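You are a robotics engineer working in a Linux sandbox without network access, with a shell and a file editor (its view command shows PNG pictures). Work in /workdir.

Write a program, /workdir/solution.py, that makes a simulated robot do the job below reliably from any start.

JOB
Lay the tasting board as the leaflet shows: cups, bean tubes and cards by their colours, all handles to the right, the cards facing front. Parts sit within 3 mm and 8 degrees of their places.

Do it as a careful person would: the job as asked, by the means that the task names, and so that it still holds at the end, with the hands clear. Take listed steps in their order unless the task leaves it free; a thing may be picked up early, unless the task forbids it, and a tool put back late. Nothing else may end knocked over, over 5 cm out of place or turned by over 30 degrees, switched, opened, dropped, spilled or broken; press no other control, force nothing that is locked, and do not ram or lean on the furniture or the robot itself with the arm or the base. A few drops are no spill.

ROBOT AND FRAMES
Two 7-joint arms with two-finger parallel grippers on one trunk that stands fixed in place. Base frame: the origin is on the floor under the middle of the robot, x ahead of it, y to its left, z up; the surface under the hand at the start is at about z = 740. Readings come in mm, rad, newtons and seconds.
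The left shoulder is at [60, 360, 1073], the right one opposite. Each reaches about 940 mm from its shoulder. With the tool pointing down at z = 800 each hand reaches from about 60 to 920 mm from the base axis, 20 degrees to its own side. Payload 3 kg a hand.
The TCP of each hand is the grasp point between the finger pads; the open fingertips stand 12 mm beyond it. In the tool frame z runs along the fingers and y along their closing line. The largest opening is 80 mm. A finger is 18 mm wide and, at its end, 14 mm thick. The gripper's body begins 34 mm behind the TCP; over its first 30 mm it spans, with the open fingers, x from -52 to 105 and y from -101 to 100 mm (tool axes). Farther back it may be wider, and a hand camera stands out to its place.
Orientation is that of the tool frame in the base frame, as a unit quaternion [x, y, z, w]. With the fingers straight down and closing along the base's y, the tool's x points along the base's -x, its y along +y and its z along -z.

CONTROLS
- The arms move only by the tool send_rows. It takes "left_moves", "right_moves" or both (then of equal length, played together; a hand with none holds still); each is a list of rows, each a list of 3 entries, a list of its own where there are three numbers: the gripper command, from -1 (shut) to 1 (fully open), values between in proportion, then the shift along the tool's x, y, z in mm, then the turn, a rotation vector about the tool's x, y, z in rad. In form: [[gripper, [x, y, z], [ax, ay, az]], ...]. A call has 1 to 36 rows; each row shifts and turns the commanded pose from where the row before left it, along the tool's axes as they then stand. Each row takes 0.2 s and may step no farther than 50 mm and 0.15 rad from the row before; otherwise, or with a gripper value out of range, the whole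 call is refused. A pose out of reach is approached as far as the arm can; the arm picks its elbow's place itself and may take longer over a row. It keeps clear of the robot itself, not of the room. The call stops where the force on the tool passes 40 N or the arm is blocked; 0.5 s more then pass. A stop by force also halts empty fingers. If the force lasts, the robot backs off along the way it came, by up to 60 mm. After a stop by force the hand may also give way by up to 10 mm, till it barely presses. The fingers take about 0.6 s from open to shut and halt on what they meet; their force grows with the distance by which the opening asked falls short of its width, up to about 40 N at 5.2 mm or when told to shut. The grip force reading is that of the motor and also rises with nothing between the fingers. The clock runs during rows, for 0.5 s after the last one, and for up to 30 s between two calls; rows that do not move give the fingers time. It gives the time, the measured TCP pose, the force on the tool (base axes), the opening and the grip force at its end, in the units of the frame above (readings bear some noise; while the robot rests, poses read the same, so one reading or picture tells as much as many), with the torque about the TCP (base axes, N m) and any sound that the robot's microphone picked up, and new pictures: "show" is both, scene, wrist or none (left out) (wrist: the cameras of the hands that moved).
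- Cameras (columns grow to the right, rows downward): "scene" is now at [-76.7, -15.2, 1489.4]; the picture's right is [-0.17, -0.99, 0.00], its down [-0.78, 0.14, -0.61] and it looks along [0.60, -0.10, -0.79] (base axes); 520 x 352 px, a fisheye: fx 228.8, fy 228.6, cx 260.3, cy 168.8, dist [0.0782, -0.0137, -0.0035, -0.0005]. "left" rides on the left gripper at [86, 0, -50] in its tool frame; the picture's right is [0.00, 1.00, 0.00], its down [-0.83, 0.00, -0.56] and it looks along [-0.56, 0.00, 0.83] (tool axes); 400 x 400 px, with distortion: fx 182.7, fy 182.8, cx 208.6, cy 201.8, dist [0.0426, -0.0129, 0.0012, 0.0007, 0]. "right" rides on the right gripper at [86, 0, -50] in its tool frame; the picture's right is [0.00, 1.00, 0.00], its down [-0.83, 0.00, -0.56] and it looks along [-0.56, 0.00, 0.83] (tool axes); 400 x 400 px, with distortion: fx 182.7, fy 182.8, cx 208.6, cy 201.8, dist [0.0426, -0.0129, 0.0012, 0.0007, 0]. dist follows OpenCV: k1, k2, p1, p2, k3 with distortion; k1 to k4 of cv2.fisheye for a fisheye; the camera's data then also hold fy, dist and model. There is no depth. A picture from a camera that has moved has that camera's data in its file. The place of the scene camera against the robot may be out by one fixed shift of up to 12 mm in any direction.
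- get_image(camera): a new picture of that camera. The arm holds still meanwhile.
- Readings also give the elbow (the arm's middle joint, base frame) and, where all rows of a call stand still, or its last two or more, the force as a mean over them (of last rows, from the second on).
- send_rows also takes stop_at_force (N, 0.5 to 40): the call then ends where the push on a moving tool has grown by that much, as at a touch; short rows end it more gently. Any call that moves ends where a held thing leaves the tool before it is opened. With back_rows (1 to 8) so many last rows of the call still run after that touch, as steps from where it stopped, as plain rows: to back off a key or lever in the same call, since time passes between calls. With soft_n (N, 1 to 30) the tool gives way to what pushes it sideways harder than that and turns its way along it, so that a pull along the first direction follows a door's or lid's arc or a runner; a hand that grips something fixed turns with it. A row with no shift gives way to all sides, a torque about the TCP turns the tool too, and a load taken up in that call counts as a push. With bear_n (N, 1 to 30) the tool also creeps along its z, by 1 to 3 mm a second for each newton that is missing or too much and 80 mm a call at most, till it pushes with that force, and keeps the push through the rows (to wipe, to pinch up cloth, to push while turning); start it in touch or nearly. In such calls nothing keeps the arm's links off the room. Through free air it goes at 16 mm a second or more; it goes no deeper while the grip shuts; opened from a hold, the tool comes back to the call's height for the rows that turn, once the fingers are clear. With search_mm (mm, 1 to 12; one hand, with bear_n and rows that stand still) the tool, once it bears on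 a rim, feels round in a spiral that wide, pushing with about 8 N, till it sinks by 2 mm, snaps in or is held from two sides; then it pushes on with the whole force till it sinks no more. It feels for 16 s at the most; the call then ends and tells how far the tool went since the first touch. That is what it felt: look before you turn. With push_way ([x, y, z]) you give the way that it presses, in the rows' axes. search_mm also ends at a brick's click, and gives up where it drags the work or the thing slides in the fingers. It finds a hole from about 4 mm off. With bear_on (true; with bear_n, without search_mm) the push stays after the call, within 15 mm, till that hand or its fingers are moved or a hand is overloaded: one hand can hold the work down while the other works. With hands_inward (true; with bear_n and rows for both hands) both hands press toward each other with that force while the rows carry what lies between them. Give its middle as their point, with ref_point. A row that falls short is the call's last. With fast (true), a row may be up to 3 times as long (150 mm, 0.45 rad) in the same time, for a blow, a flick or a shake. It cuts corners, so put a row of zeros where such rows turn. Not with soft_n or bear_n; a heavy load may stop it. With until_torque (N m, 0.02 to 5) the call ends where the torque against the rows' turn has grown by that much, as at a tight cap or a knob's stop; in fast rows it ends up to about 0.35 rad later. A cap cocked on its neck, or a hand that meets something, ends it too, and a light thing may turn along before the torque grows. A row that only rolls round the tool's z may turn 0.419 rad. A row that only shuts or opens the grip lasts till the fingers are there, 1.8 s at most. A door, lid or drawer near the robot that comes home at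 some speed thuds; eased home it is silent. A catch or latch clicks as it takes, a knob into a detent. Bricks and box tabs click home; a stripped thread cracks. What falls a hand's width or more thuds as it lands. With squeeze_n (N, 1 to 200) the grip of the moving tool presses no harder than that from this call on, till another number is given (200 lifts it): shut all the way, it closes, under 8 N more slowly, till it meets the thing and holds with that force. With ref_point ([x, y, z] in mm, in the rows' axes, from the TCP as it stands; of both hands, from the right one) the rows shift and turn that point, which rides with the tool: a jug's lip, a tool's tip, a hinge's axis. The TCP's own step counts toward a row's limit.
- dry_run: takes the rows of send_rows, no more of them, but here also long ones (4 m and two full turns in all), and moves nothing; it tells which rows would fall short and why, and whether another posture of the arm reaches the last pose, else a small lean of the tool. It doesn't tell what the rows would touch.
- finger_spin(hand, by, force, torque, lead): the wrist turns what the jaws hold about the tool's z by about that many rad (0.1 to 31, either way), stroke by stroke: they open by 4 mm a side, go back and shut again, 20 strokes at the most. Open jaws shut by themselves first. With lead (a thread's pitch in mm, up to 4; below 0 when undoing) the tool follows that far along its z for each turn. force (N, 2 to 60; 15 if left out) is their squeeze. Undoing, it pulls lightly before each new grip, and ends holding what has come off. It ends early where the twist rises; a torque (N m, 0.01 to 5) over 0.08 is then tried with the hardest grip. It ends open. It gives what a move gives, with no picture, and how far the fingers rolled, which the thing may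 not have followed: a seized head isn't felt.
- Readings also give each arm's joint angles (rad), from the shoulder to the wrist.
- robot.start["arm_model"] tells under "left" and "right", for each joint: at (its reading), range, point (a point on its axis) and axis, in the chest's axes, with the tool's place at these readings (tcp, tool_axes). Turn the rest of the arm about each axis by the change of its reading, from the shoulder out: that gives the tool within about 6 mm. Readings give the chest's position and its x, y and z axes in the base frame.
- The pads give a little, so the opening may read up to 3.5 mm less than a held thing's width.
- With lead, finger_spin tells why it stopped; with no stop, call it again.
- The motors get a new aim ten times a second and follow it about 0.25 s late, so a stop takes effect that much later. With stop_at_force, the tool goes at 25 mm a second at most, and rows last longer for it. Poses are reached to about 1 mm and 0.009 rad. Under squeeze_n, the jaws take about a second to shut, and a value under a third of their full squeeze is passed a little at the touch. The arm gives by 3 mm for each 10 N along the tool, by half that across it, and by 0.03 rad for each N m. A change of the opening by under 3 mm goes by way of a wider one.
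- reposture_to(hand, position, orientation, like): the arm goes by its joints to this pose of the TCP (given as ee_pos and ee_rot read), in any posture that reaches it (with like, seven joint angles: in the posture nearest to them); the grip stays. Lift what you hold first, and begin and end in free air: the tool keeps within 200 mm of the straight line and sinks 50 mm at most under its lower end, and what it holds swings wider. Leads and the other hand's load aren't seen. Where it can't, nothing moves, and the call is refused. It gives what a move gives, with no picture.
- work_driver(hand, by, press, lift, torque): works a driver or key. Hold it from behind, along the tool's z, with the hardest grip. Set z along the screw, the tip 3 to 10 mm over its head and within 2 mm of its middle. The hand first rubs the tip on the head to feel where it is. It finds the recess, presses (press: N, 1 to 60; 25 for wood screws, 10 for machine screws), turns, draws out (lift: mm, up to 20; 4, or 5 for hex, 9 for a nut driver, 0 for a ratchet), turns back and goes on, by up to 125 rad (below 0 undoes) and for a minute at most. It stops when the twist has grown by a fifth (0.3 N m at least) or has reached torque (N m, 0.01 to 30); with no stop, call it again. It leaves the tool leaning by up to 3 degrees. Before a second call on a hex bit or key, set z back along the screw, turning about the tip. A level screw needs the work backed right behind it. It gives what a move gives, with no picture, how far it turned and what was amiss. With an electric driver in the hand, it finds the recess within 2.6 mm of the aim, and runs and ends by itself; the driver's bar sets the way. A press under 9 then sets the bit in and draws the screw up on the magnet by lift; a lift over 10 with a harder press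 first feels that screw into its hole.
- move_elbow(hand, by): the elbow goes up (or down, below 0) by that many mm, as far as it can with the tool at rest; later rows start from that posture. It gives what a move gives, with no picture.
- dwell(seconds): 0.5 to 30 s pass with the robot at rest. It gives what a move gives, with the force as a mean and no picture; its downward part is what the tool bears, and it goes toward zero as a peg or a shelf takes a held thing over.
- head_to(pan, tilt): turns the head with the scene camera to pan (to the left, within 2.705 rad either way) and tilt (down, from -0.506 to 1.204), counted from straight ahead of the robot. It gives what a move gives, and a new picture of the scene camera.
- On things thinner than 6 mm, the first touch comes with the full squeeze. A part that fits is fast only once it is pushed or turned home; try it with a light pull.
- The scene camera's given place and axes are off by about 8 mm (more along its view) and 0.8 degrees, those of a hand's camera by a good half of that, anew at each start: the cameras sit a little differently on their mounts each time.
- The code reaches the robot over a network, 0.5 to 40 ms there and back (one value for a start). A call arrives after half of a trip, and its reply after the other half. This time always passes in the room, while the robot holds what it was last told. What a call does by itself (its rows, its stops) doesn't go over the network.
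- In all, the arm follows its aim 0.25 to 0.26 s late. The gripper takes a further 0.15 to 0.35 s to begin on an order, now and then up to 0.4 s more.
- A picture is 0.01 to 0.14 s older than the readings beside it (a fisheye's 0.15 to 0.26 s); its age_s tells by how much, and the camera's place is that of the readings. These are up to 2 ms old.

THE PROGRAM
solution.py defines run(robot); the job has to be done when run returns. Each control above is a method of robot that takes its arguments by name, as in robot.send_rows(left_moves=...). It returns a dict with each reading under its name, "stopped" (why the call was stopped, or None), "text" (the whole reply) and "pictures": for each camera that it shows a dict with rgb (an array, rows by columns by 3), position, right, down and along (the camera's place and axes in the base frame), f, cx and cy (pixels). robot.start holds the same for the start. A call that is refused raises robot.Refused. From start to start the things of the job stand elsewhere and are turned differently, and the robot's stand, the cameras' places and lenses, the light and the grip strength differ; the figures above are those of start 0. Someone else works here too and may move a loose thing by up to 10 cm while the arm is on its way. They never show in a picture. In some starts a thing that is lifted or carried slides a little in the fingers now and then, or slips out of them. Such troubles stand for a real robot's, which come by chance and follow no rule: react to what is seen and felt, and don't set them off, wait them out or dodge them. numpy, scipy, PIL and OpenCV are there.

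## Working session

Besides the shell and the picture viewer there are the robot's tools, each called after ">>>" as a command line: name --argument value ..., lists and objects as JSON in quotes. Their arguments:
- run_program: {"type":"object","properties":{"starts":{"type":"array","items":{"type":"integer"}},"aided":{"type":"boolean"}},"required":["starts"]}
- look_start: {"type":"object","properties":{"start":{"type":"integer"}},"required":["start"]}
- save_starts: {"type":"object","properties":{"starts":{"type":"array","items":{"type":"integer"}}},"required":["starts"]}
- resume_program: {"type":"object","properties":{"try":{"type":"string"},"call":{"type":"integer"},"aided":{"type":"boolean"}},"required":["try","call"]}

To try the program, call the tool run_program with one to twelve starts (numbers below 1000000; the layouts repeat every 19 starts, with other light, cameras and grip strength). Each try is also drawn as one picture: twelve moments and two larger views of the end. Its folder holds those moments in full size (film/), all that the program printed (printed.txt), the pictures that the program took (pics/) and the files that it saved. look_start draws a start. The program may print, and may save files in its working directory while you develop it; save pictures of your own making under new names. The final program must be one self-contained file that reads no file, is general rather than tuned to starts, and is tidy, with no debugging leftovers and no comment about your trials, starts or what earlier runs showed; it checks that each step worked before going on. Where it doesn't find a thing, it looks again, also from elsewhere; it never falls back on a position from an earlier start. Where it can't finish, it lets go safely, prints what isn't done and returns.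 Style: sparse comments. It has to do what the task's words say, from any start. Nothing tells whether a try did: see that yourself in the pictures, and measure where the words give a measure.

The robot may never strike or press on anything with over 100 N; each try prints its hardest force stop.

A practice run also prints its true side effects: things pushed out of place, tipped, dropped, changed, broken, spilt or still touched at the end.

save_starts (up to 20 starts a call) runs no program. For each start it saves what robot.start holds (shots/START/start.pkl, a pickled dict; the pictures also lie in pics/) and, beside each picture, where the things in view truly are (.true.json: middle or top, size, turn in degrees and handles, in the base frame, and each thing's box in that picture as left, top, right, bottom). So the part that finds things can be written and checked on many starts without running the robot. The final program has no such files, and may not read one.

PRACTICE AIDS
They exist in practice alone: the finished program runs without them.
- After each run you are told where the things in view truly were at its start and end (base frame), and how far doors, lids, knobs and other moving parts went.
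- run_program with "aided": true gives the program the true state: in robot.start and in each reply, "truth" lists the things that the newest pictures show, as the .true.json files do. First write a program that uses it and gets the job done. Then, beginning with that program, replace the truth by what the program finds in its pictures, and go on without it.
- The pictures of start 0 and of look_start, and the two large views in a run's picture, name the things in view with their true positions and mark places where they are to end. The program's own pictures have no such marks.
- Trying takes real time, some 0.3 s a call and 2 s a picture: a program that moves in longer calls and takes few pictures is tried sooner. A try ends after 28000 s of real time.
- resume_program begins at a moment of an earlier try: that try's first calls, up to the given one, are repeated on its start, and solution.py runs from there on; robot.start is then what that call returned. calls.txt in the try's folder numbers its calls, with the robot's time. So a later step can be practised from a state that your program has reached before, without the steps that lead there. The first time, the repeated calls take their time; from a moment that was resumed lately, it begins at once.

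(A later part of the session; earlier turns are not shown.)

```bash
cd /workdir && ls && wc -l src/* && cat mk.sh && df -h . | tail -1
```

```text
clean.py
close.pkl
dev.py
ev.py
exp
inst.pkl
inst_s.pkl
lm.py
mk.sh
mont.py
o1.txt
o2.txt
old
pics
plot.py
prev
runs
shots
solution.py
src
start0
sub.py
t_b.py
t_c.py
t_f.py
t_f2.py
t_g.py
t_inst.py
t_inst2.py
t_l.py
t_l2.py
t_m.py
t_o.py
t_o2.py
t_p.py
t_q.py
t_s.py
t_s2.py
trace.txt
v
  122 src/a_head.py
  102 src/b_things.py
  184 src/c_arm.py
  202 src/d_view.py
  220 src/e_find.py
  186 src/f_scene.py
  236 src/g_plan.py
  331 src/h_job.py
 1583 total
#!/bin/bash
# mk.sh [extra files]: builds solution.py (and clean.py for the offline tools)
cd /workdir && cat src/*.py > clean.py && cat src/*.py "$@" > solution.py && python -c "import solution" && wc -l solution.py
/dev/vda        252G  3.7G   78G   5% /
```

```bash
cd /workdir && cat src/a_head.py src/b_things.py src/c_arm.py
```

```text
"""Lays the tasting board in the leaflet's order: cards, tubes, glasses, sugar dish, cups, spoons.

Lengths are in mm, angles in degrees, poses are 4 x 4 matrices in the base frame.
The board's frame lies in the middle of its top, x to its right and y to its back.
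"""
import itertools
from dataclasses import dataclass
from functools import cached_property

import cv2
import numpy as np
from scipy import ndimage
from scipy.optimize import least_squares
from scipy.spatial import cKDTree
from scipy.spatial.transform import Rotation


class Trouble(Exception):
    """A step did not work."""


class EmptyHand(Trouble):
    """The fingers closed on nothing, or lost what they held."""


class SeatMissed(Trouble):
    """The board may no longer be where it was."""


# ---------------------------------------------------------------- geometry

def norm(v):
    return np.linalg.norm(v, axis=-1)


def unit(v):
    return v / np.maximum(norm(v), 1e-9)[..., None]


def wrap(angle):
    return (angle + 180) % 360 - 180


def shift(x=0.0, y=0.0, z=0.0):
    v = np.stack(np.broadcast_arrays(x, y, z), -1)
    T = np.tile(np.eye(4), v.shape[:-1] + (1, 1))
    T[..., :3, 3] = v
    return T


def turn(x=0.0, y=0.0, z=0.0):
    v = np.stack(np.broadcast_arrays(x, y, z), -1)
    T = np.tile(np.eye(4), v.shape[:-1] + (1, 1))
    T[..., :3, :3] = Rotation.from_rotvec(v.reshape(-1, 3), degrees=True).as_matrix().reshape(v.shape + (3,))
    return T


def inv(T):
    return np.linalg.inv(T)


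def apply(T, points):
    return points @ np.swapaxes(T[..., :3, :3], -1, -2) + T[..., None, :3, 3]


def rotvec(T):
    return Rotation.from_matrix(T[..., :3, :3]).as_rotvec(degrees=True)


def heading(T):
    return np.degrees(np.arctan2(T[..., 1, 0] - T[..., 0, 1], T[..., 0, 0] + T[..., 1, 1]))


def lean(T):
    return np.degrees(np.arccos(np.clip(T[..., 2, 2], -1, 1)))


def gap(A, B):
    return norm(A[..., :3, 3] - B[..., :3, 3])


def blend(A, B, share):
    step = inv(A) @ B
    return A @ shift(*share * step[:3, 3]) @ turn(*share * rotvec(step))


def grid(*axes):
    return np.stack(np.meshgrid(*axes, indexing="ij"), -1).reshape(-1, len(axes)).astype(float)


def spaced(lo, hi, step):
    return np.linspace(lo, hi, int(np.ceil(abs(hi - lo) / step)) + 1)


def ring(radius, z, count):
    a = (np.arange(count) + 0.5) * 2 * np.pi / count
    return np.c_[radius * np.cos(a), radius * np.sin(a), np.full(count, float(z))]


def maximise(value, spread, stages, count=160, prior=0.004):
    """Cross-entropy search, drawn towards zero by the prior; value(x, stage) rates many rows of parameters at once."""
    random = np.random.default_rng(0)
    size = len(spread)
    mean, cov = np.zeros(size), np.eye(size)
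    for stage in stages:
        x = random.multivariate_normal(mean, cov + 1e-5 * np.eye(size), count, method="cholesky")
        x[0] = mean
        x *= np.greater(spread, 0)
        best = x[np.argsort(prior * (x * x).sum(1) - value(x * spread, stage))[:count // 10]]
        mean = np.average(best, 0, np.arange(len(best), 0, -1.0) ** 2)
        cov = 0.1 * cov + 0.9 * np.cov(best.T)
    return mean * spread


DOWN = turn(y=180)


def tool_pose(position, yaw=0.0, pitch=0.0):
    """Fingers down; a positive pitch points them away from the camera's side."""
    return shift(*position) @ turn(z=yaw) @ DOWN @ turn(y=-pitch)


# ---------------------------------------------------------------- the board and its parts

TABLE_ABOUT = 740.0
BOARD_HALF = np.array([200.0, 105.0])
BOARD_THICK = 24.0
MAT_THICK = 8.0
REST_THICK = 16.0
COLUMNS = {"red": -136.0, "green": -28.0, "blue": 80.0}
ORDER = ("card", "tube", "glass", "dish", "cup", "spoon")
COLOURED = ("card", "tube", "cup")
SPINS_FREELY = ("tube", "glass", "dish")

# A part's frame lies at its foot with z up; x runs along a card or towards a handle, and a card faces -y.
SEATS = {"card": (0, 82, -14), "tube": (28, 30, -18), "glass": (-22, 30, -10),
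         "dish": (84, -38, -10), "cup": (-6, -38, -10), "spoon": (0, -87, -2.5)}
HEIGHT = {"card": 62, "tube": 86, "glass": 72, "dish": 42, "cup": 52, "spoon": 5.5}
PROFILE = {"tube": ((0, 86), (11, 11)), "glass": ((0, 72), (19.5, 23.2)),
           "dish": ((0, 42), (21.5, 25)), "cup": ((0, 15, 32, 52), (17, 22, 25.5, 27.5))}
CUP_HANDLE = grid([30, 35, 40, 45], [-3.5, 3.5], spaced(24, 48, 6))


def radius(kind, z):
    return np.interp(z, *PROFILE[kind])


def surface(kind):
    if kind == "card":
        return grid(spaced(-30, 30, 6), [-1, 1], spaced(0, 62, 7))
    if kind == "spoon":
        return np.r_[grid(spaced(-20, 46, 6), [-3, 3], [1, 4]), ring(1, 5, 12) * [13, 8.5, 1] - [33, 0, 0], [[-33, 0, 0]]]
    top = HEIGHT[kind]
    rings = [ring(radius(kind, z), z, int(radius(kind, z) * 0.9)) for z in spaced(0, top, 10)]
    rings += [ring(radius(kind, top) / 2, z, 6) for z in (0, top)]
    return np.concatenate(rings + [CUP_HANDLE] * (kind == "cup"))


SURFACE = {kind: surface(kind) for kind in ORDER}


def middle(kind):
    return shift(z=HEIGHT[kind] / 2)


def lowest(kind, pose):
    return apply(pose, SURFACE[kind])[:, 2].min()


def resting(kind, attitude):
    """The part's pose in that attitude, on a level surface and with its middle over the origin."""
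    T = attitude @ inv(middle(kind))
    return shift(z=-lowest(kind, T)) @ T


def fallen(kind):
    if kind == "card":
        return [resting(kind, turn(x=side)) for side in (-90, 90)]
    if kind == "spoon":
        return []
    taper = np.degrees(np.arctan2(radius(kind, HEIGHT[kind]) - radius(kind, 0), HEIGHT[kind]))
    return [resting(kind, turn(y=90 - taper) @ turn(z=spin)) for spin in ((-62, 62) if kind == "cup" else (0,))]


FALLEN = {kind: fallen(kind) for kind in ORDER}


def levelled(kind, pose):
    """The pose turned about the part's middle into the nearest attitude in which it can rest."""
    up = pose[2, :3]
    ups = np.array([T[2, :3] for T in [np.eye(4)] + FALLEN[kind]])
    if kind in SPINS_FREELY:
        ups = np.c_[np.outer(norm(ups[:, :2]), unit(up[:2])), ups[:, 2]]
    wanted = ups[(ups @ up).argmax()]
    angle = np.degrees(np.arccos(min(wanted @ up, 1)))
    return pose @ middle(kind) @ turn(*unit(np.cross(wanted, up)) * angle) @ inv(middle(kind))


@dataclass(eq=False)
class Part:
    kind: str
    colour: str = None
    pose: np.ndarray = None     # None while it is not known where the part is

    def __str__(self):
        return f"{self.colour} {self.kind}" if self.colour else self.kind

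    @property
    def paint(self):
        return "pale" if self.kind == "spoon" else self.colour

    def points(self):
        return apply(self.pose, SURFACE[self.kind])

    def centre(self):
        return (self.pose @ middle(self.kind))[:3, 3]


def deviation(kind, pose, wanted):
    """Distance and angle between two poses of a part."""
    error = inv(wanted @ middle(kind)) @ pose @ middle(kind)
    return norm(error[:3, 3]), lean(error) if kind in SPINS_FREELY else norm(rotvec(error))


# ---------------------------------------------------------------- arms

SIDE = {"left": 1, "right": -1}
CAMERA_AT = np.array([86.0, 0.0, -50.0])
CAMERA_AXIS = np.array([-0.5623, 0.0, 0.8269])
FULL_OPENING = 80.0

# Palm, rear box, camera, its stalk and the wrist, as boxes in the tool frame.
HAND_BOXES = np.array([[[-20, -102, -112], [20, 102, -35]], [[-53, -18, -86], [-20, 18, -46]],
                       [[74, -16, -86], [112, 16, -48]], [[20, -6, -100], [74, 6, -68]],
                       [[-70, -92, -165], [48, 48, -108]], [[-65, -65, -290], [65, 65, -165]]], float)


def box_skin(lo, hi, step):
    points = grid(*(spaced(a, b, step) for a, b in zip(lo, hi)))
    return points[((points == lo) | (points == hi)).any(1)]


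HAND_SKIN = np.concatenate([box_skin(*box, step) for box, step in zip(HAND_BOXES, (21, 21, 21, 32, 45, 65))])


def finger_skin(opening):
    half = opening / 2
    return np.concatenate([grid([-9, 9], [s * half, s * (half + thick)], [z])
                           for s in (-1, 1) for z, thick in ((12, 14.5), (-5, 20), (-23, 26))])


def box_distance(offset, half):
    return norm(np.maximum(np.abs(offset) - half, 0))


def clearance(tool, points, opening):
    """Least distance to the points from the hand's body, and from its fingers."""
    q = (points - tool[:3, 3]) @ tool[:3, :3]
    q = q[(np.abs(q[:, 0] - 22) < 115) & (np.abs(q[:, 1]) < 125) & (q[:, 2] < 35)]
    body = box_distance(q[:, None] - HAND_BOXES.mean(1), np.ptp(HAND_BOXES, axis=1) / 2)
    half = np.c_[np.full(len(q), 9.5), np.interp(q[:, 2], [-23, 12], [13, 7.3]), np.full(len(q), 23.5)]
    fingers = box_distance(np.c_[q[:, 0], np.abs(q[:, 1]) - opening / 2 - half[:, 1], q[:, 2] + 11.5], half)
    return body.min(initial=23), fingers.min(initial=23)


def wound(p):
    """Tool poses from rows of position, yaw and tilt."""
    x, y, z, yaw, roll, pitch = np.moveaxis(p, -1, 0)
    return shift(x, y, z) @ turn(z=yaw) @ DOWN @ turn(roll, pitch)


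def paced(line, step):
    """Tool poses along a line of unwound poses, one a row, with a soft start and end."""
    legs = np.diff(line, axis=0)
    rows = np.r_[0, np.cumsum(np.maximum(norm(legs[:, :3]) / step, (np.abs(legs[:, 3]) + norm(legs[:, 4:])) / 8))]
    for count in itertools.count(1):
        speeds = np.minimum(np.minimum(np.arange(count), np.arange(count)[::-1]) + 1, 3) / 3
        if speeds.sum() >= rows[-1]:
            at = np.cumsum(speeds) / speeds.sum() * rows[-1]
            return list(wound(np.stack([np.interp(at, rows, column) for column in line.T], 1)))


class Arm:
    def __init__(self, robot, name):
        self.robot, self.name, self.side = robot, name, SIDE[name]
        self.shoulder = np.add(robot.start["chest position"], robot.start["arm_model"][name]["point"][0])
        self.home = tool_pose((380, 420 * self.side, TABLE_ABOUT + 350))
        self.reply = robot.start
        self.aim = self.pose()
        self.opening = FULL_OPENING
        self.load = None            # the part in the fingers
        self.held = None            # its pose in the tool frame
        self.gravity = None         # the way down in the tool frame when it was taken
        self.mount = np.eye(4)      # the camera's true pose in the frame of its given one
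        self.white = None           # the camera's colour cast

    def pose(self):
        T = shift(*self.reply[self.name + "_ee_pos"])
        T[:3, :3] = Rotation.from_quat(self.reply[self.name + "_ee_rot"]).as_matrix()
        return T

    def width(self):
        return self.reply[self.name + "_width"]

    def flange(self, tools):
        return tools[..., :3, 3] - 207 * tools[..., :3, 2] - self.shoulder

    def easiest_yaw(self, tools):
        flange = self.flange(tools)
        return np.degrees(np.arctan2(flange[..., 1], flange[..., 0])) - 45 * self.side

    def twist(self, tools):
        return wrap(heading(tools @ DOWN) - self.easiest_yaw(tools))

    def strain(self, tools):
        """A cost for each tool pose: 0 in easy reach, infinite where the arm cannot get."""
        flange, z = self.flange(tools), tools[..., :3, 2]
        reach = np.hypot(norm(np.cross(flange, z)) - 88, (flange * z).sum(-1))
        outward = (unit(flange[..., :2]) * z[..., :2]).sum(-1)
        excess = np.maximum([(reach - 665) / 42, (360 - norm(flange)) / 55, (outward - 0.6) / 0.22], 0)
        cost = (excess ** 2).sum(0) + np.maximum(np.abs(self.twist(tools)) / 35 - 3.4, 0) ** 2
        return np.where((excess > 1).any(0), np.inf, cost)

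    def unwound(self, start, end):
        """Two poses as rows of position, yaw and tilt, with the yaw counted the way the wrist can turn."""
        ends = np.array([start, end])
        yaw = self.easiest_yaw(ends) + self.twist(ends)
        if abs(wrap(yaw[1] - yaw[0])) < 25:
            yaw[1] = yaw[0] + wrap(yaw[1] - yaw[0])
        return np.c_[ends[:, :3, 3], yaw, rotvec(inv(turn(z=yaw) @ DOWN) @ ends)[:, :2]]

    def rows(self, poses):
        """Rows through the poses, rounded as the robot rounds them, and the aim that they end at."""
        grip = float(np.clip(self.opening / 40 - 1, -1, 1))
        aim, rows = self.aim, []
        for pose in poses:
            step = inv(aim) @ pose
            move, spin = step[:3, 3].round(1), np.radians(rotvec(step)).round(3)
            rows.append([grip, move.tolist(), spin.tolist()])
            aim = aim @ shift(*move) @ turn(*np.degrees(spin))
        return {self.name + "_moves": rows}, aim

    def can_reach(self, *tools):
        """Asks the robot whether the hand could go through these poses from where it is."""
        lines = (self.unwound(a, b) for a, b in zip((self.aim,) + tools, tools))
        poses = [T for line in lines for T in wound(np.linspace(*line, 4)[1:])]
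        try:
            return "would fall short" not in self.robot.dry_run(**self.rows(poses)[0])["text"]
        except self.robot.Refused:
            return False

    def follow(self, poses, **options):
        """Runs through the poses, one a row; returns why it was stopped, if it was."""
        for first in range(0, len(poses), 36):
            rows, aim = self.rows(poses[first:first + 36])
            self.reply = self.robot.send_rows(**rows, **options)
            why = self.reply["stopped"] or ("out of reach" if "out of reach" in self.reply["text"] else None)
            self.aim = self.pose() if why else aim
            if why:
                return why
        return None

    def run(self, poses):
        why = self.follow(poses + poses[-1:])
        if why:
            raise Trouble(f"the {self.name} arm stopped: {why}")

    def move(self, goal, step=44.0):
        self.run(paced(self.unwound(self.aim, goal), step))

    def raise_elbow(self):
        """The elbow creeps outward in long reaches, where it could meet a wall."""
        across = unit(np.cross([0, 0, 1], self.flange(self.aim)))
        if abs((self.reply[self.name + "_elbow"] - self.shoulder) @ across) > 70:
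            self.reply = self.robot.move_elbow(hand=self.name, by=200)

    def set_fingers(self, opening):
        self.opening = opening
        self.follow([self.aim] * 3)

    def settle(self, target, tolerance=0.5):
        """Trims the aim sideways until the measured place is the target's."""
        for _ in range(4):
            error = target[:2, 3] - self.pose()[:2, 3]
            if norm(error) < tolerance:
                return
            self.follow([shift(*np.clip(0.7 * error, -3, 3)) @ self.aim])

    def feel_down(self, height, force=4.0, step=4.0):
        """Lowers the hand to that height or till it touches; returns why it was stopped, if it was."""
        drops = spaced(0, max(self.pose()[2, 3] - height, 0.1), step)[1:]
        return self.follow(list(shift(z=-drops) @ self.aim), stop_at_force=force)

    def viewpoint(self, target, height, yaw=0.0, pitch=-20.0):
        """A tool pose in reach whose camera looks at the target from that height."""
        T = tool_pose((0, 0, 0), yaw, pitch)
        axis = T[:3, :3] @ CAMERA_AXIS
        T[:3, 3] = target + axis * height / axis[2] - T[:3, :3] @ CAMERA_AT
        for _ in range(60):
            if self.strain(T) < 0.5:
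                break
            T[:2, 3] += 12 * unit(self.shoulder[:2] + (450, 0) - T[:2, 3])
        return T

    def look(self):
        return View(self.robot.get_image(camera=self.name)["pictures"][self.name], self)
```

```bash
cd /workdir && cat src/d_view.py src/e_find.py
```

```text
# ---------------------------------------------------------------- pictures

def blur(image, sigma):
    return cv2.GaussianBlur(image, (0, 0), sigma)


def disc(radius):
    return cv2.getStructuringElement(cv2.MORPH_ELLIPSE, (2 * round(radius) + 1,) * 2)


def sample(image, uv, method=cv2.INTER_LINEAR):
    count = uv.size // 2
    flat = np.zeros((count // 1024 + 1, 1024, 2), np.float32)
    flat.reshape(-1, 2)[:count] = uv.reshape(-1, 2)
    values = cv2.remap(image, flat, None, method, borderMode=cv2.BORDER_REPLICATE)
    return values.reshape(-1, *image.shape[2:])[:count].reshape(uv.shape[:-1] + image.shape[2:])


def chroma(rgb):
    """Redness and blueness, whatever the brightness."""
    ln = np.log(rgb + 4)
    return ln[..., ::2] - ln[..., 1:2]


class View:
    """A hand camera's picture; it follows the arm's current estimate of the camera's mount."""

    def __init__(self, picture, arm):
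        self.arm, self.tool, self.width = arm, arm.pose(), arm.width()
        self.rgb = picture["rgb"].astype(np.float32)
        self.given = shift(*picture["position"])
        self.given[:3, :3] = np.stack([picture["right"], picture["down"], picture["along"]], 1)
        self.optics = [float(v) for v in (picture["f"], picture["fy"], picture["cx"] - 0.5, picture["cy"] - 0.5,
                                          *picture["dist"][:4])]
        self.mask_fingers()

    @property
    def camera(self):
        return self.given @ self.arm.mount

    def lens(self, x, y, z):
        fx, fy, cx, cy, k1, k2, p1, p2 = self.optics
        z = np.maximum(z, 0.01)
        x, y = x / z, y / z
        r2 = np.minimum(x * x + y * y, 3)
        gain = 1 + r2 * (k1 + k2 * r2) + 2 * p1 * np.clip(y, -2, 2) + 2 * p2 * np.clip(x, -2, 2)
        return np.stack([(x * gain + p2 * r2) * fx + cx, (y * gain + p1 * r2) * fy + cy], -1)

    def project(self, points):
        camera = self.camera
        return self.lens(*np.moveaxis((points - camera[:3, 3]) @ camera[:3, :3], -1, 0))

    def mask_fingers(self):
        inner = self.width / 2
        solids = [grid([-20, 20], [-100, 100], [-34])]
        for side in (-1, 1):
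            solids.append(grid([-9.5, 9.5], [side * (inner - 1), side * (inner + 15)], [-7, 12]))
            solids.append(np.r_[grid([-10, 10], [side * (inner + 6), side * (inner + 16)], [-4]),
                                grid([-11, 11], [side * (inner + 8), side * (inner + 27)], [-20, -36])])
        hand = np.zeros(self.rgb.shape[:2], np.uint8)
        for solid in solids:
            cv2.fillConvexPoly(hand, cv2.convexHull(self.project(apply(self.tool, solid)).round().astype(np.int32)), 1)
        hand = cv2.dilate(hand, disc(12 if self.arm.white is None else 2))
        self.free = np.pad(1 - hand[3:-3, 3:-3], 3)

    def sees(self, uv):
        return sample(self.free, uv, cv2.INTER_NEAREST) > 0

    @cached_property
    def ridges(self):
        """Edges as doubled-angle vectors of even strength, sharp and in two degrees of blur."""
        ln = np.log(self.rgb + 12)
        layers = np.dstack([blur(ln.mean(2), 0.8), blur(ln[..., ::2] - ln[..., 1:2], 1.1)])
        gx, gy = cv2.Scharr(layers, -1, 1, 0), cv2.Scharr(layers, -1, 0, 1)
        field = np.dstack([(gx * gx - gy * gy).sum(2), 2 * (gx * gy).sum(2)])
        energy = norm(field)
        field *= (self.free / (blur(cv2.dilate(energy, np.ones((5, 5))), 1) + 9 * np.percentile(energy, 25)))[..., None]
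        field -= blur(field, 4)
        return field * 1.4, blur(field, 1.0) * 2.0, blur(field, 1.8) * 3.2

    @cached_property
    def paint(self):
        a, b = np.moveaxis(chroma(blur(self.rgb, 0.6)) - self.arm.white, -1, 0).astype(np.float32)
        excess = {"red": np.minimum(a - 0.15, a + 1.5 * b - 0.08), "green": np.minimum(-a - 0.04, -b - 0.3 * a - 0.02),
                  "blue": np.minimum(b, 0.5 * b - a) - 0.09, "brown": 2 * np.minimum(-b - 0.6 * a - 0.08, a - 0.1),
                  "pale": 2.5 * (0.2 - np.maximum(np.abs(a), np.abs(b)))}
        return {colour: np.clip(value / 0.2, 0, 1) for colour, value in excess.items()}

    def near_paint(self, colour):
        return np.minimum(8 * blur(self.paint[colour], 8), 1)

    def glints(self):
        light = np.log(blur(self.rgb.min(2), 1.1) + 12)
        xx, yy, xy = (cv2.Sobel(light, -1, *order) for order in ((2, 0), (0, 2), (1, 1)))
        return blur(cv2.dilate(np.maximum(-(xx + yy) / 2 - np.hypot((xx - yy) / 2, xy), 0), disc(3)), 1.5)

    def brightest(self):
        light = blur(self.rgb.mean(2), 1.5)
        return (light > 0.72 * np.percentile(light, 85)).astype(np.float32)


def overlay(views, layer, points):
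    """The mean of a layer over the views that see each point, and how many do."""
    total = count = 0
    for view in views:
        uv = view.project(points)
        seen = view.sees(uv)
        total, count = total + (sample(layer(view), uv) * seen if seen.any() else 0.0 * seen), count + seen
    return total / np.maximum(count, 1), count


# ---------------------------------------------------------------- the board's pose and the cameras' mounts

CELL = 4.0
FLOOR_PLAN = grid(np.arange(0, 1200, CELL), np.arange(-1000, 1000, CELL), [0]).reshape(300, 500, 3)


def cells(points):
    """Indices into a map of the floor plan."""
    return tuple(np.clip((points[..., k] - FLOOR_PLAN[0, 0, k]) / CELL + 0.5, 0, FLOOR_PLAN.shape[k] - 1).astype(int) for k in (0, 1))


def board_edges():
    """Rows of point, outward normal and the colour contrast that falls across the edge."""
    contrast = {"red": (1, -0.5, -0.5), "green": (-1, 1, 0), "blue": (-1, 0, 1)}
    rows = []
    for s in (-1, 1):
        for colour, x in COLUMNS.items():
            rows += [(x + t, -68 + 4 * s, 0.3, 0, s, 0, *contrast[colour]) for t in spaced(-42, 42, 8)]
            rows += [(x + 46 * s, -68 + t, 0.3, s, 0, 0, *contrast[colour]) for t in (-1.2, 0, 1.2)]
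            rows += [(x + t, 82 + 8.3 * s, 0.3, 0, s, 0, 0.2, 0.6, -0.8) for t in spaced(-26, 26, 9)]
            rows += [(x + 31.3 * s, 82 + t, 0.3, s, 0, 0, 0.2, 0.6, -0.8) for t in (-5.5, 5.5)]
        rows += [(t, 105 * s, 0, 0, s, 0, -0.33, -0.33, -0.33) for t in spaced(-190, 190, 10)]
        rows += [(200 * s, t, 0, s, 0, 0, -0.33, -0.33, -0.33) for t in spaced(-95, 95, 10)]
    return np.array(rows, float)


BOARD_EDGES = board_edges()


def guess_board(views, height):
    """The reddest rectangle of the board's size, but for a half turn, and how much it stands out."""
    redness, count = overlay(views, lambda v: np.clip(chroma(v.rgb)[..., 0] - np.median(chroma(v.rgb)[..., 0]), -0.3, 0.3),
                             FLOOR_PLAN + (0, 0, height))
    window = grid(*[np.arange(-64, 65) * CELL] * 2, [0]).reshape(129, 129, 3)
    best = 0, None
    for yaw in range(0, 180, 3):
        outside = (np.abs(apply(turn(z=-yaw), window)[..., :2]) - BOARD_HALF).max(-1)
        inner, rim = (outside < 0) & (outside > -50), (outside >= 0) & (outside < 28)
        response = cv2.filter2D(redness, -1, inner / inner.sum() - rim / rim.sum())
        if response.max() > best[0]:
            best = response.max(), shift(*FLOOR_PLAN.reshape(-1, 3)[response.argmax(), :2], height) @ turn(z=yaw)
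    return best[::-1]


def match_board(view, board, reach):
    points, normals = apply(board, BOARD_EDGES[:, :3]), BOARD_EDGES[:, 3:6] @ board[:3, :3].T
    uv = view.project(points)
    along = unit(view.project(points + np.cross([0, 0, 0.5], normals)) - uv)
    across = along[:, ::-1] * [1, -1]
    across *= np.sign(((view.project(points + normals / 2) - uv) * across).sum(1, keepdims=True))
    s = np.arange(-reach - 2, reach + 2.01, 0.25)
    line = uv[:, None] + across[:, None] * s[:, None]
    profile = sum(sample(view.rgb, line + along[:, None] * k, cv2.INTER_CUBIC) for k in (-0.7, 0, 0.7)) / 3
    fall = -4 * ndimage.gaussian_filter1d((profile * BOARD_EDGES[:, None, 6:]).sum(-1), 3, axis=1, order=1)
    best = fall[:, 8:-8].argmax(1) + 8
    left, peak, right = (fall[np.arange(len(best)), best + k] for k in (-1, 0, 1))
    offset = s[best] + 0.125 * np.clip((left - right) / (left - 2 * peak + right - 1e-9), -1, 1)
    is_outline = BOARD_EDGES[:, 2] == 0
    usable = view.sees(uv) & (~is_outline | (((view.camera[:3, 3] - points) * normals).sum(1) < -5))
    found = usable & (peak > 3) & (peak >= np.maximum(left, right))
    return found, (uv + across * offset[:, None])[found], across[found], usable.sum()


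def fit_board(views, board, arms=(), reaches=(10, 7, 5, 3, 2)):
    """Refines the board's pose, and the mounts of the given arms; also returns the share of edges that fit."""
    for reach in reaches:
        matches = [match_board(view, board, reach) for view in views]
        mounts = [arm.mount for arm in arms]

        def place(x):
            for arm, mount, change in zip(arms, mounts, x[4:].reshape(-1, 6)):
                arm.mount = mount @ shift(*change[:3]) @ turn(*change[3:])
            return board @ shift(x[0], x[1], x[3] if arms else 0) @ turn(z=x[2])

        def residuals(x):
            points = apply(place(x), BOARD_EDGES[:, :3])
            errors = [((view.project(points[found]) - at) * across).sum(1)
                      for view, (found, at, across, _) in zip(views, matches)]
            return np.concatenate(errors + [0.02 * x])

        fit = least_squares(residuals, np.zeros(4 + 6 * len(arms)), loss="cauchy", f_scale=max(reach / 5, 0.5), max_nfev=25)
        board = place(fit.x)
    return board, (np.abs(fit.fun[:-len(fit.x)]) < 0.8).sum() / max(sum(m[3] for m in matches), 30)


def colour_cast(views, board):
    wood = apply(board, grid(spaced(-180, 180, 6), [-8, -4, 0, 60], [0]))
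    colours = [sample(view.rgb, uv)[view.sees(uv)] for view in views for uv in [view.project(wood)]]
    return np.median(chroma(np.concatenate(colours)), 0) - (0.30, -0.16)


# ---------------------------------------------------------------- edge models of the parts

# An edge shows against the background only, also on a near face, from any side, or where the cup does not hide it.
# A patch tests the paint of a face.
OUTLINE, CREASE, CLEAR, HANDLE, PATCH = range(5)


def mesh_edges(rings, modes, painted, step):
    """Rows of middle, vector, left and right face normal, mode, left and right paint for a stack of rings."""
    rings = np.asarray(rings, float)
    around, up = np.roll(rings, -1, 1) - rings, np.diff(rings, axis=0)
    normals = unit(np.cross(around[:-1] + around[1:], up))
    rows = []

    def add(start, vector, stride, *rest):
        count = max(round(norm(vector) / stride), 1)
        rows.extend(np.hstack([start + vector * (k + 0.5) / count, vector / count, *rest]) for k in range(count))

    for i, j in np.ndindex(normals.shape[:2]):
        if normals[i, j - 1] @ normals[i, j] < 0.9999:
            add(rings[i, j], up[i, j], 1.5 * step, normals[i, j - 1], normals[i, j], OUTLINE, painted[i], painted[i])
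        if i:
            add(rings[i, j], around[i, j], step, normals[i, j], normals[i - 1, j], modes[i], painted[i], painted[i - 1])
    return np.array(rows)


def lathe(profile, step, squash=1.0, x=0.0):
    """The profile lists radius, height, the ring's mode and whether the band above it is painted."""
    profile = [(1, profile[0][1], OUTLINE, 0)] + profile + [(1, profile[-1][1], OUTLINE, 0)]
    count = int(np.clip(2 * np.pi * max(p[0] for p in profile) / step, 8, 36))
    rings = [ring(r / np.cos(np.pi / count) ** 0.7, z, count) * [1, squash, 1] + [x, 0, 0] for r, z, _, _ in profile]
    return mesh_edges(rings, [p[2] for p in profile], [p[3] for p in profile], step)


def rod(path, mode, paint, step):
    """The path lists x, z, half the width and half the thickness."""
    path = np.array(path, float)
    ways = unit(np.gradient(path[:, :2], axis=0))
    c, s, _ = ring(1, 0, 6 if step > 8 else 10).T
    rings = [np.c_[x + dz * t * c, w * s, z - dx * t * c] for (x, z, w, t), (dx, dz) in zip(path, ways)]
    edges = mesh_edges(rings, [OUTLINE] * len(path), [paint] * len(path), step)
    edges[:, 12] = mode
    return edges


def patches(points, vector, normal, painted):
    return np.array([[*p, *vector, *normal, *normal, PATCH, painted, 0] for p in points])


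def frame(half, low, high, y):
    return [(-half, y, low), (-half, y, high), (half, y, high), (half, y, low)]


def edge_model(kind, step):
    if kind == "card":
        rings = [frame(1, 30, 32, -1), frame(26, 23.4, 56.5, -1), frame(29.8, 0, 62, -1), frame(29.8, 0, 62, 1), frame(1, 30, 32, 1)]
        label = grid([-18, 0, 18], [0], [30, 40, 52])
        pieces = [mesh_edges(rings, [OUTLINE, CREASE, OUTLINE, OUTLINE], [0, 1, 1, 1], step),
                  patches(label, (0, 0, 12), (0, -1, -0.35), 0), patches(label, (0, 0, 12), (0, 1, -0.35), 1)]
    elif kind == "tube":
        pieces = [lathe([(11.4, 0, OUTLINE, 0), (10.85, 46, CREASE, 1), (10.85, 74.85, CREASE, 0), (9.4, 85.85, CREASE, 0)], step)]
    elif kind == "glass":
        pieces = [lathe([(19.6, 0, CLEAR, 0), (23.7, 72.3, CLEAR, 0), (21.3, 72.3, CLEAR, 0)], step)]
    elif kind == "dish":
        pieces = [lathe([(21.5, 0, OUTLINE, 0), (23, 20, OUTLINE, 0), (25, 41.2, OUTLINE, 0), (23.5, 43.2, OUTLINE, 0),
                         (21.6, 41.7, CREASE, 0)], step)]
    elif kind == "cup":
        a = np.radians(spaced(-115, 115, 6 * step))
        pieces = [lathe([(15.7, 0, OUTLINE, 1), (18.5, 7, OUTLINE, 1), (22.7, 20, OUTLINE, 1), (25.2, 34, OUTLINE, 1),
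                         (28.2, 51.5, OUTLINE, 1), (26.7, 53, OUTLINE, 1), (24.5, 52.2, CREASE, 0)], step),
                  rod(np.c_[32 + 8.8 * np.cos(a), 36 + 9.6 * np.sin(a), np.full((len(a), 2), (3.15, 3.6))], HANDLE, 1, step)]
    else:
        pieces = [lathe([(6.5, 1.6, OUTLINE, 0), (13.5, 6.05, CREASE, 0)], step, 0.675, -32.2),
                  rod([(-19, 3.5, 2.3, 1), (38, 2.7, 4.3, 1), (46.6, 2.7, 2.85, 1), (47.6, 2.7, 0.3, 0.3)], OUTLINE, 0, step),
                  patches(grid([-33, 0, 15, 28, 40], [0], [3]), (0, 6, 0), (0, 0, 1), 1)]
    return np.concatenate(pieces).astype(np.float32)


FINE = {kind: edge_model(kind, 4) for kind in ORDER}
COARSE = {kind: edge_model(kind, 7 if kind == "spoon" else 12) for kind in ORDER}
TYPICAL_SCORE = {"card": 0.6, "tube": 0.52, "glass": 0.38, "dish": 0.26, "cup": 0.64, "spoon": 0.25}
CLEAR_MATCH, FAIR_MATCH, FAINT_MATCH = 0.8, 0.58, 0.38    # as shares of the typical score

# The leaflet leans back from its lower edge; its outline and its dark picture of the laid board mark it.
LEAFLET_LEAN = turn(x=-30)
LEAFLET_EDGES = np.concatenate([
    mesh_edges(apply(LEAFLET_LEAN @ shift(x), np.array([frame(1, low + 20, low + 22, 0), frame(half, low, high, 0),
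                                                       frame(half + 1, low - 1, high + 1, 0)])), [OUTLINE, CREASE], [0, 0], 12)
    for x, half, low, high in ((0, 210, 0, 297), (134.5, 60.5, 13, 76), (0, 67.5, 93, 181))]).astype(np.float32)
LEAFLET_SURFACE = apply(LEAFLET_LEAN, grid(spaced(-212, 212, 12), [0], spaced(0, 300, 12)))


# ---------------------------------------------------------------- finding parts in pictures

def behind_cup(points, eyes):
    rays = points + unit(eyes[:, None] - points) * np.array([6, 14, 22, 32])[:, None, None, None]
    return ((rays[..., 2] < HEIGHT["cup"]) & (np.hypot(rays[..., 0], rays[..., 1]) < radius("cup", rays[..., 2]))).any(0)


def evidence(view, edges, colour, poses, level):
    """For each pose, the support that the view gives to its edges, and their length in pixels."""
    M = (inv(view.camera) @ poses).astype(np.float32)
    eye = -np.einsum("nij,ni->nj", M[:, :3, :3], M[:, :3, 3])
    left, right = (eye @ n.T > (n * edges[:, :3]).sum(1) for n in (edges[:, 6:9], edges[:, 9:12]))
    mode = edges[:, 12]
    shown = (left ^ right) | (left & ((mode == CREASE) | (mode == PATCH))) | (mode == CLEAR)
    shown[:, mode == HANDLE] &= ~behind_cup(edges[mode == HANDLE, :3], eye)
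    i, j = np.nonzero(shown)
    M, rows = M[i, :3], edges[j]
    points = np.einsum("nij,nj->in", M[:, :, :3], rows[:, :3]) + M[:, :, 3].T
    uv = view.lens(*points)
    along = 8 * (view.lens(*(points + np.einsum("nij,nj->in", M[:, :, :3], rows[:, 3:6]) / 8)) - uv)
    length = np.hypot(*along.T) + 1e-6
    c, s = along.T / length
    doubled = c * c - s * s, 2 * c * s
    ridge = sample(view.ridges[level], uv)
    support, penalty = -ridge[:, 0] * doubled[0] - ridge[:, 1] * doubled[1], 0
    length *= view.sees(uv)
    is_patch = rows[:, 12] == PATCH
    if colour:
        aside = np.c_[s, -c] * (1.2 + 0.5 * level)
        one, other = (sample(view.paint[colour], at) for at in (uv + aside, uv - aside))
        if colour in COLUMNS:
            support = 0.6 * (support + (rows[:, 13] * left[i, j] - rows[:, 14] * right[i, j]) * (one - other))
        penalty = np.bincount(i, 0.5 * is_patch * length * np.abs((one + other) / 2 - rows[:, 13]), len(poses))

    def balanced(weights):
        """A sum in which the prevailing direction counts less, so that straight lines alone match badly."""
        total, u, v = (np.bincount(i, weights * ~is_patch * k, len(poses)) for k in (1, *doubled))
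        return total - 0.75 * np.hypot(u, v)

    return balanced(support * length) - penalty, balanced(length)


def score(edges, colour, poses, views, level=0):
    def mean_support(some):
        support, length = np.sum([evidence(view, some, colour, poses, level) for view in views], 0)
        return support / (length + 40)

    if colour != "pale":
        return mean_support(edges)
    # A spoon's bowl and handle both have to be there.
    halves = mean_support(edges[edges[:, 0] < -19]), mean_support(edges[edges[:, 0] >= -19])
    return 0.75 * np.minimum(*halves) + 0.25 * np.maximum(*halves)


def refine(edges, colour, pose, views, pivot, spread, levels=(2, 2, 1, 1, 1, 0, 0, 0, 0), **options):
    """The best pose nearby, and its score; the spread gives the shifts and turns to try along the pivot's axes."""
    def nudged(x):
        return pivot @ shift(*x.T[:3]) @ turn(*x.T[3:]) @ inv(pivot) @ pose

    pose = nudged(maximise(lambda x, level: score(edges, colour, nudged(x), views, level), spread, levels, **options))
    return pose, score(edges, colour, pose[None], views)[0]


def fit(part, pose, views, spread, pivot=None, hidden=-9.0, **options):
    """Refines a pose of the part, by default about its middle and along level axes; also returns the match."""
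    if pivot is None:
        pivot = shift(*(pose @ middle(part.kind))[:3, 3]) @ turn(z=heading(pose))
    edges = FINE[part.kind]
    pose, value = refine(edges[edges[:, 2] > hidden], part.paint, pose, views, pivot, spread, **options)
    return pose, value / TYPICAL_SCORE[part.kind]


def fit_load(part, held, view, downs):
    """The pose in the tool frame of a held part, which may have slid along one of the ways and swung between the pads."""
    pads = view.tool @ shift(z=3)
    pose, match = fit(part, view.tool @ held, [view], (0.7, 0.5, 0.5, 0, 1, 0), pads, levels=(1, 1, 0, 0), prior=0.02)
    slides = np.unique(np.outer(spaced(0, 3 if part.kind == "spoon" else 24, 1.5), downs).reshape(-1, 3).round(), axis=0)
    tries = pads @ (shift(*slides.T)[:, None] @ turn(y=spaced(-24, 24, 2))).reshape(-1, 4, 4) @ shift(z=-3) @ held
    best = tries[score(FINE[part.kind], part.paint, tries, [view], 2).argmax()]
    slid, better = fit(part, best, [view], (0.8, 0.5, 1, 0, 1.5, 0), pads, levels=(2, 1, 1, 0, 0), prior=0.015)
    if better > max(match + 0.15, FAINT_MATCH):
        return inv(view.tool) @ slid
    return inv(view.tool) @ pose if match > CLEAR_MATCH else held


def best_views(views, centre, count, size=35):
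    """The nearest views that show most of a ball round the centre."""
    ball = centre + size * np.r_[ring(1, 0, 8), np.eye(3)[2:], np.zeros((1, 3))]
    shares = [view.sees(view.project(ball)).mean() for view in views]
    merits = [share ** 2 / norm(view.camera[:3, 3] - centre) for view, share in zip(views, shares)]
    return [views[i] for i in np.argsort(merits)[::-1][:count] if shares[i] >= 0.5 and merits[i] > 1 / 1100]


def sweep(edges, colour, attitudes, spots, views, keep):
    """The most promising poses, well apart, among all attitudes at all spots."""
    found, values = [], []
    tiles = np.unique(spots[:, :2] // 64, axis=0, return_inverse=True)[1].ravel()
    for tile in range(tiles.max(initial=-1) + 1):
        here = spots[tiles == tile]
        near = best_views(views, here.mean(0) + (0, 0, 20), 5, 50)
        if len(near) < 2:
            continue
        poses = (shift(*here.T)[:, None] @ attitudes).reshape(-1, 4, 4)
        for some, share in ((near[:2], 12), (near, 8)):
            value = score(edges, colour, poses, some, 2)
            order = np.argsort(-value)[:len(poses) // share + 12]
            poses, value = poses[order], value[order]
        found += list(poses)
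        values += list(value)
    kept = []
    for T in (found[i] for i in np.argsort(values)[::-1]):
        if len(kept) == keep:
            break
        if all(gap(T, other) > 14 or (T[:3, :3] * other[:3, :3]).sum() < 2.5 for other in kept):
            kept.append(T)
    return kept


def find_leaflet(views, behind):
    """The leaflet's pose, looked for round the given one, and its score."""
    tries = behind @ shift(*grid(spaced(-200, 200, 5), spaced(-70, 130, 4)).T)
    tries = (tries[:, None] @ turn(z=spaced(-15, 15, 3))).reshape(-1, 4, 4)
    near = best_views(views, behind[:3, 3] + (30, 0, 50), 6, 120)
    value = np.concatenate([score(LEAFLET_EDGES[::4], None, some, near[:3], 2) for some in np.array_split(tries, 10)])
    return max((refine(LEAFLET_EDGES, None, T, near, T, (4, 4, 2, 0, 0, 1.5)) for T in tries[np.argsort(-value)[:6]]),
               key=lambda result: result[1])
```

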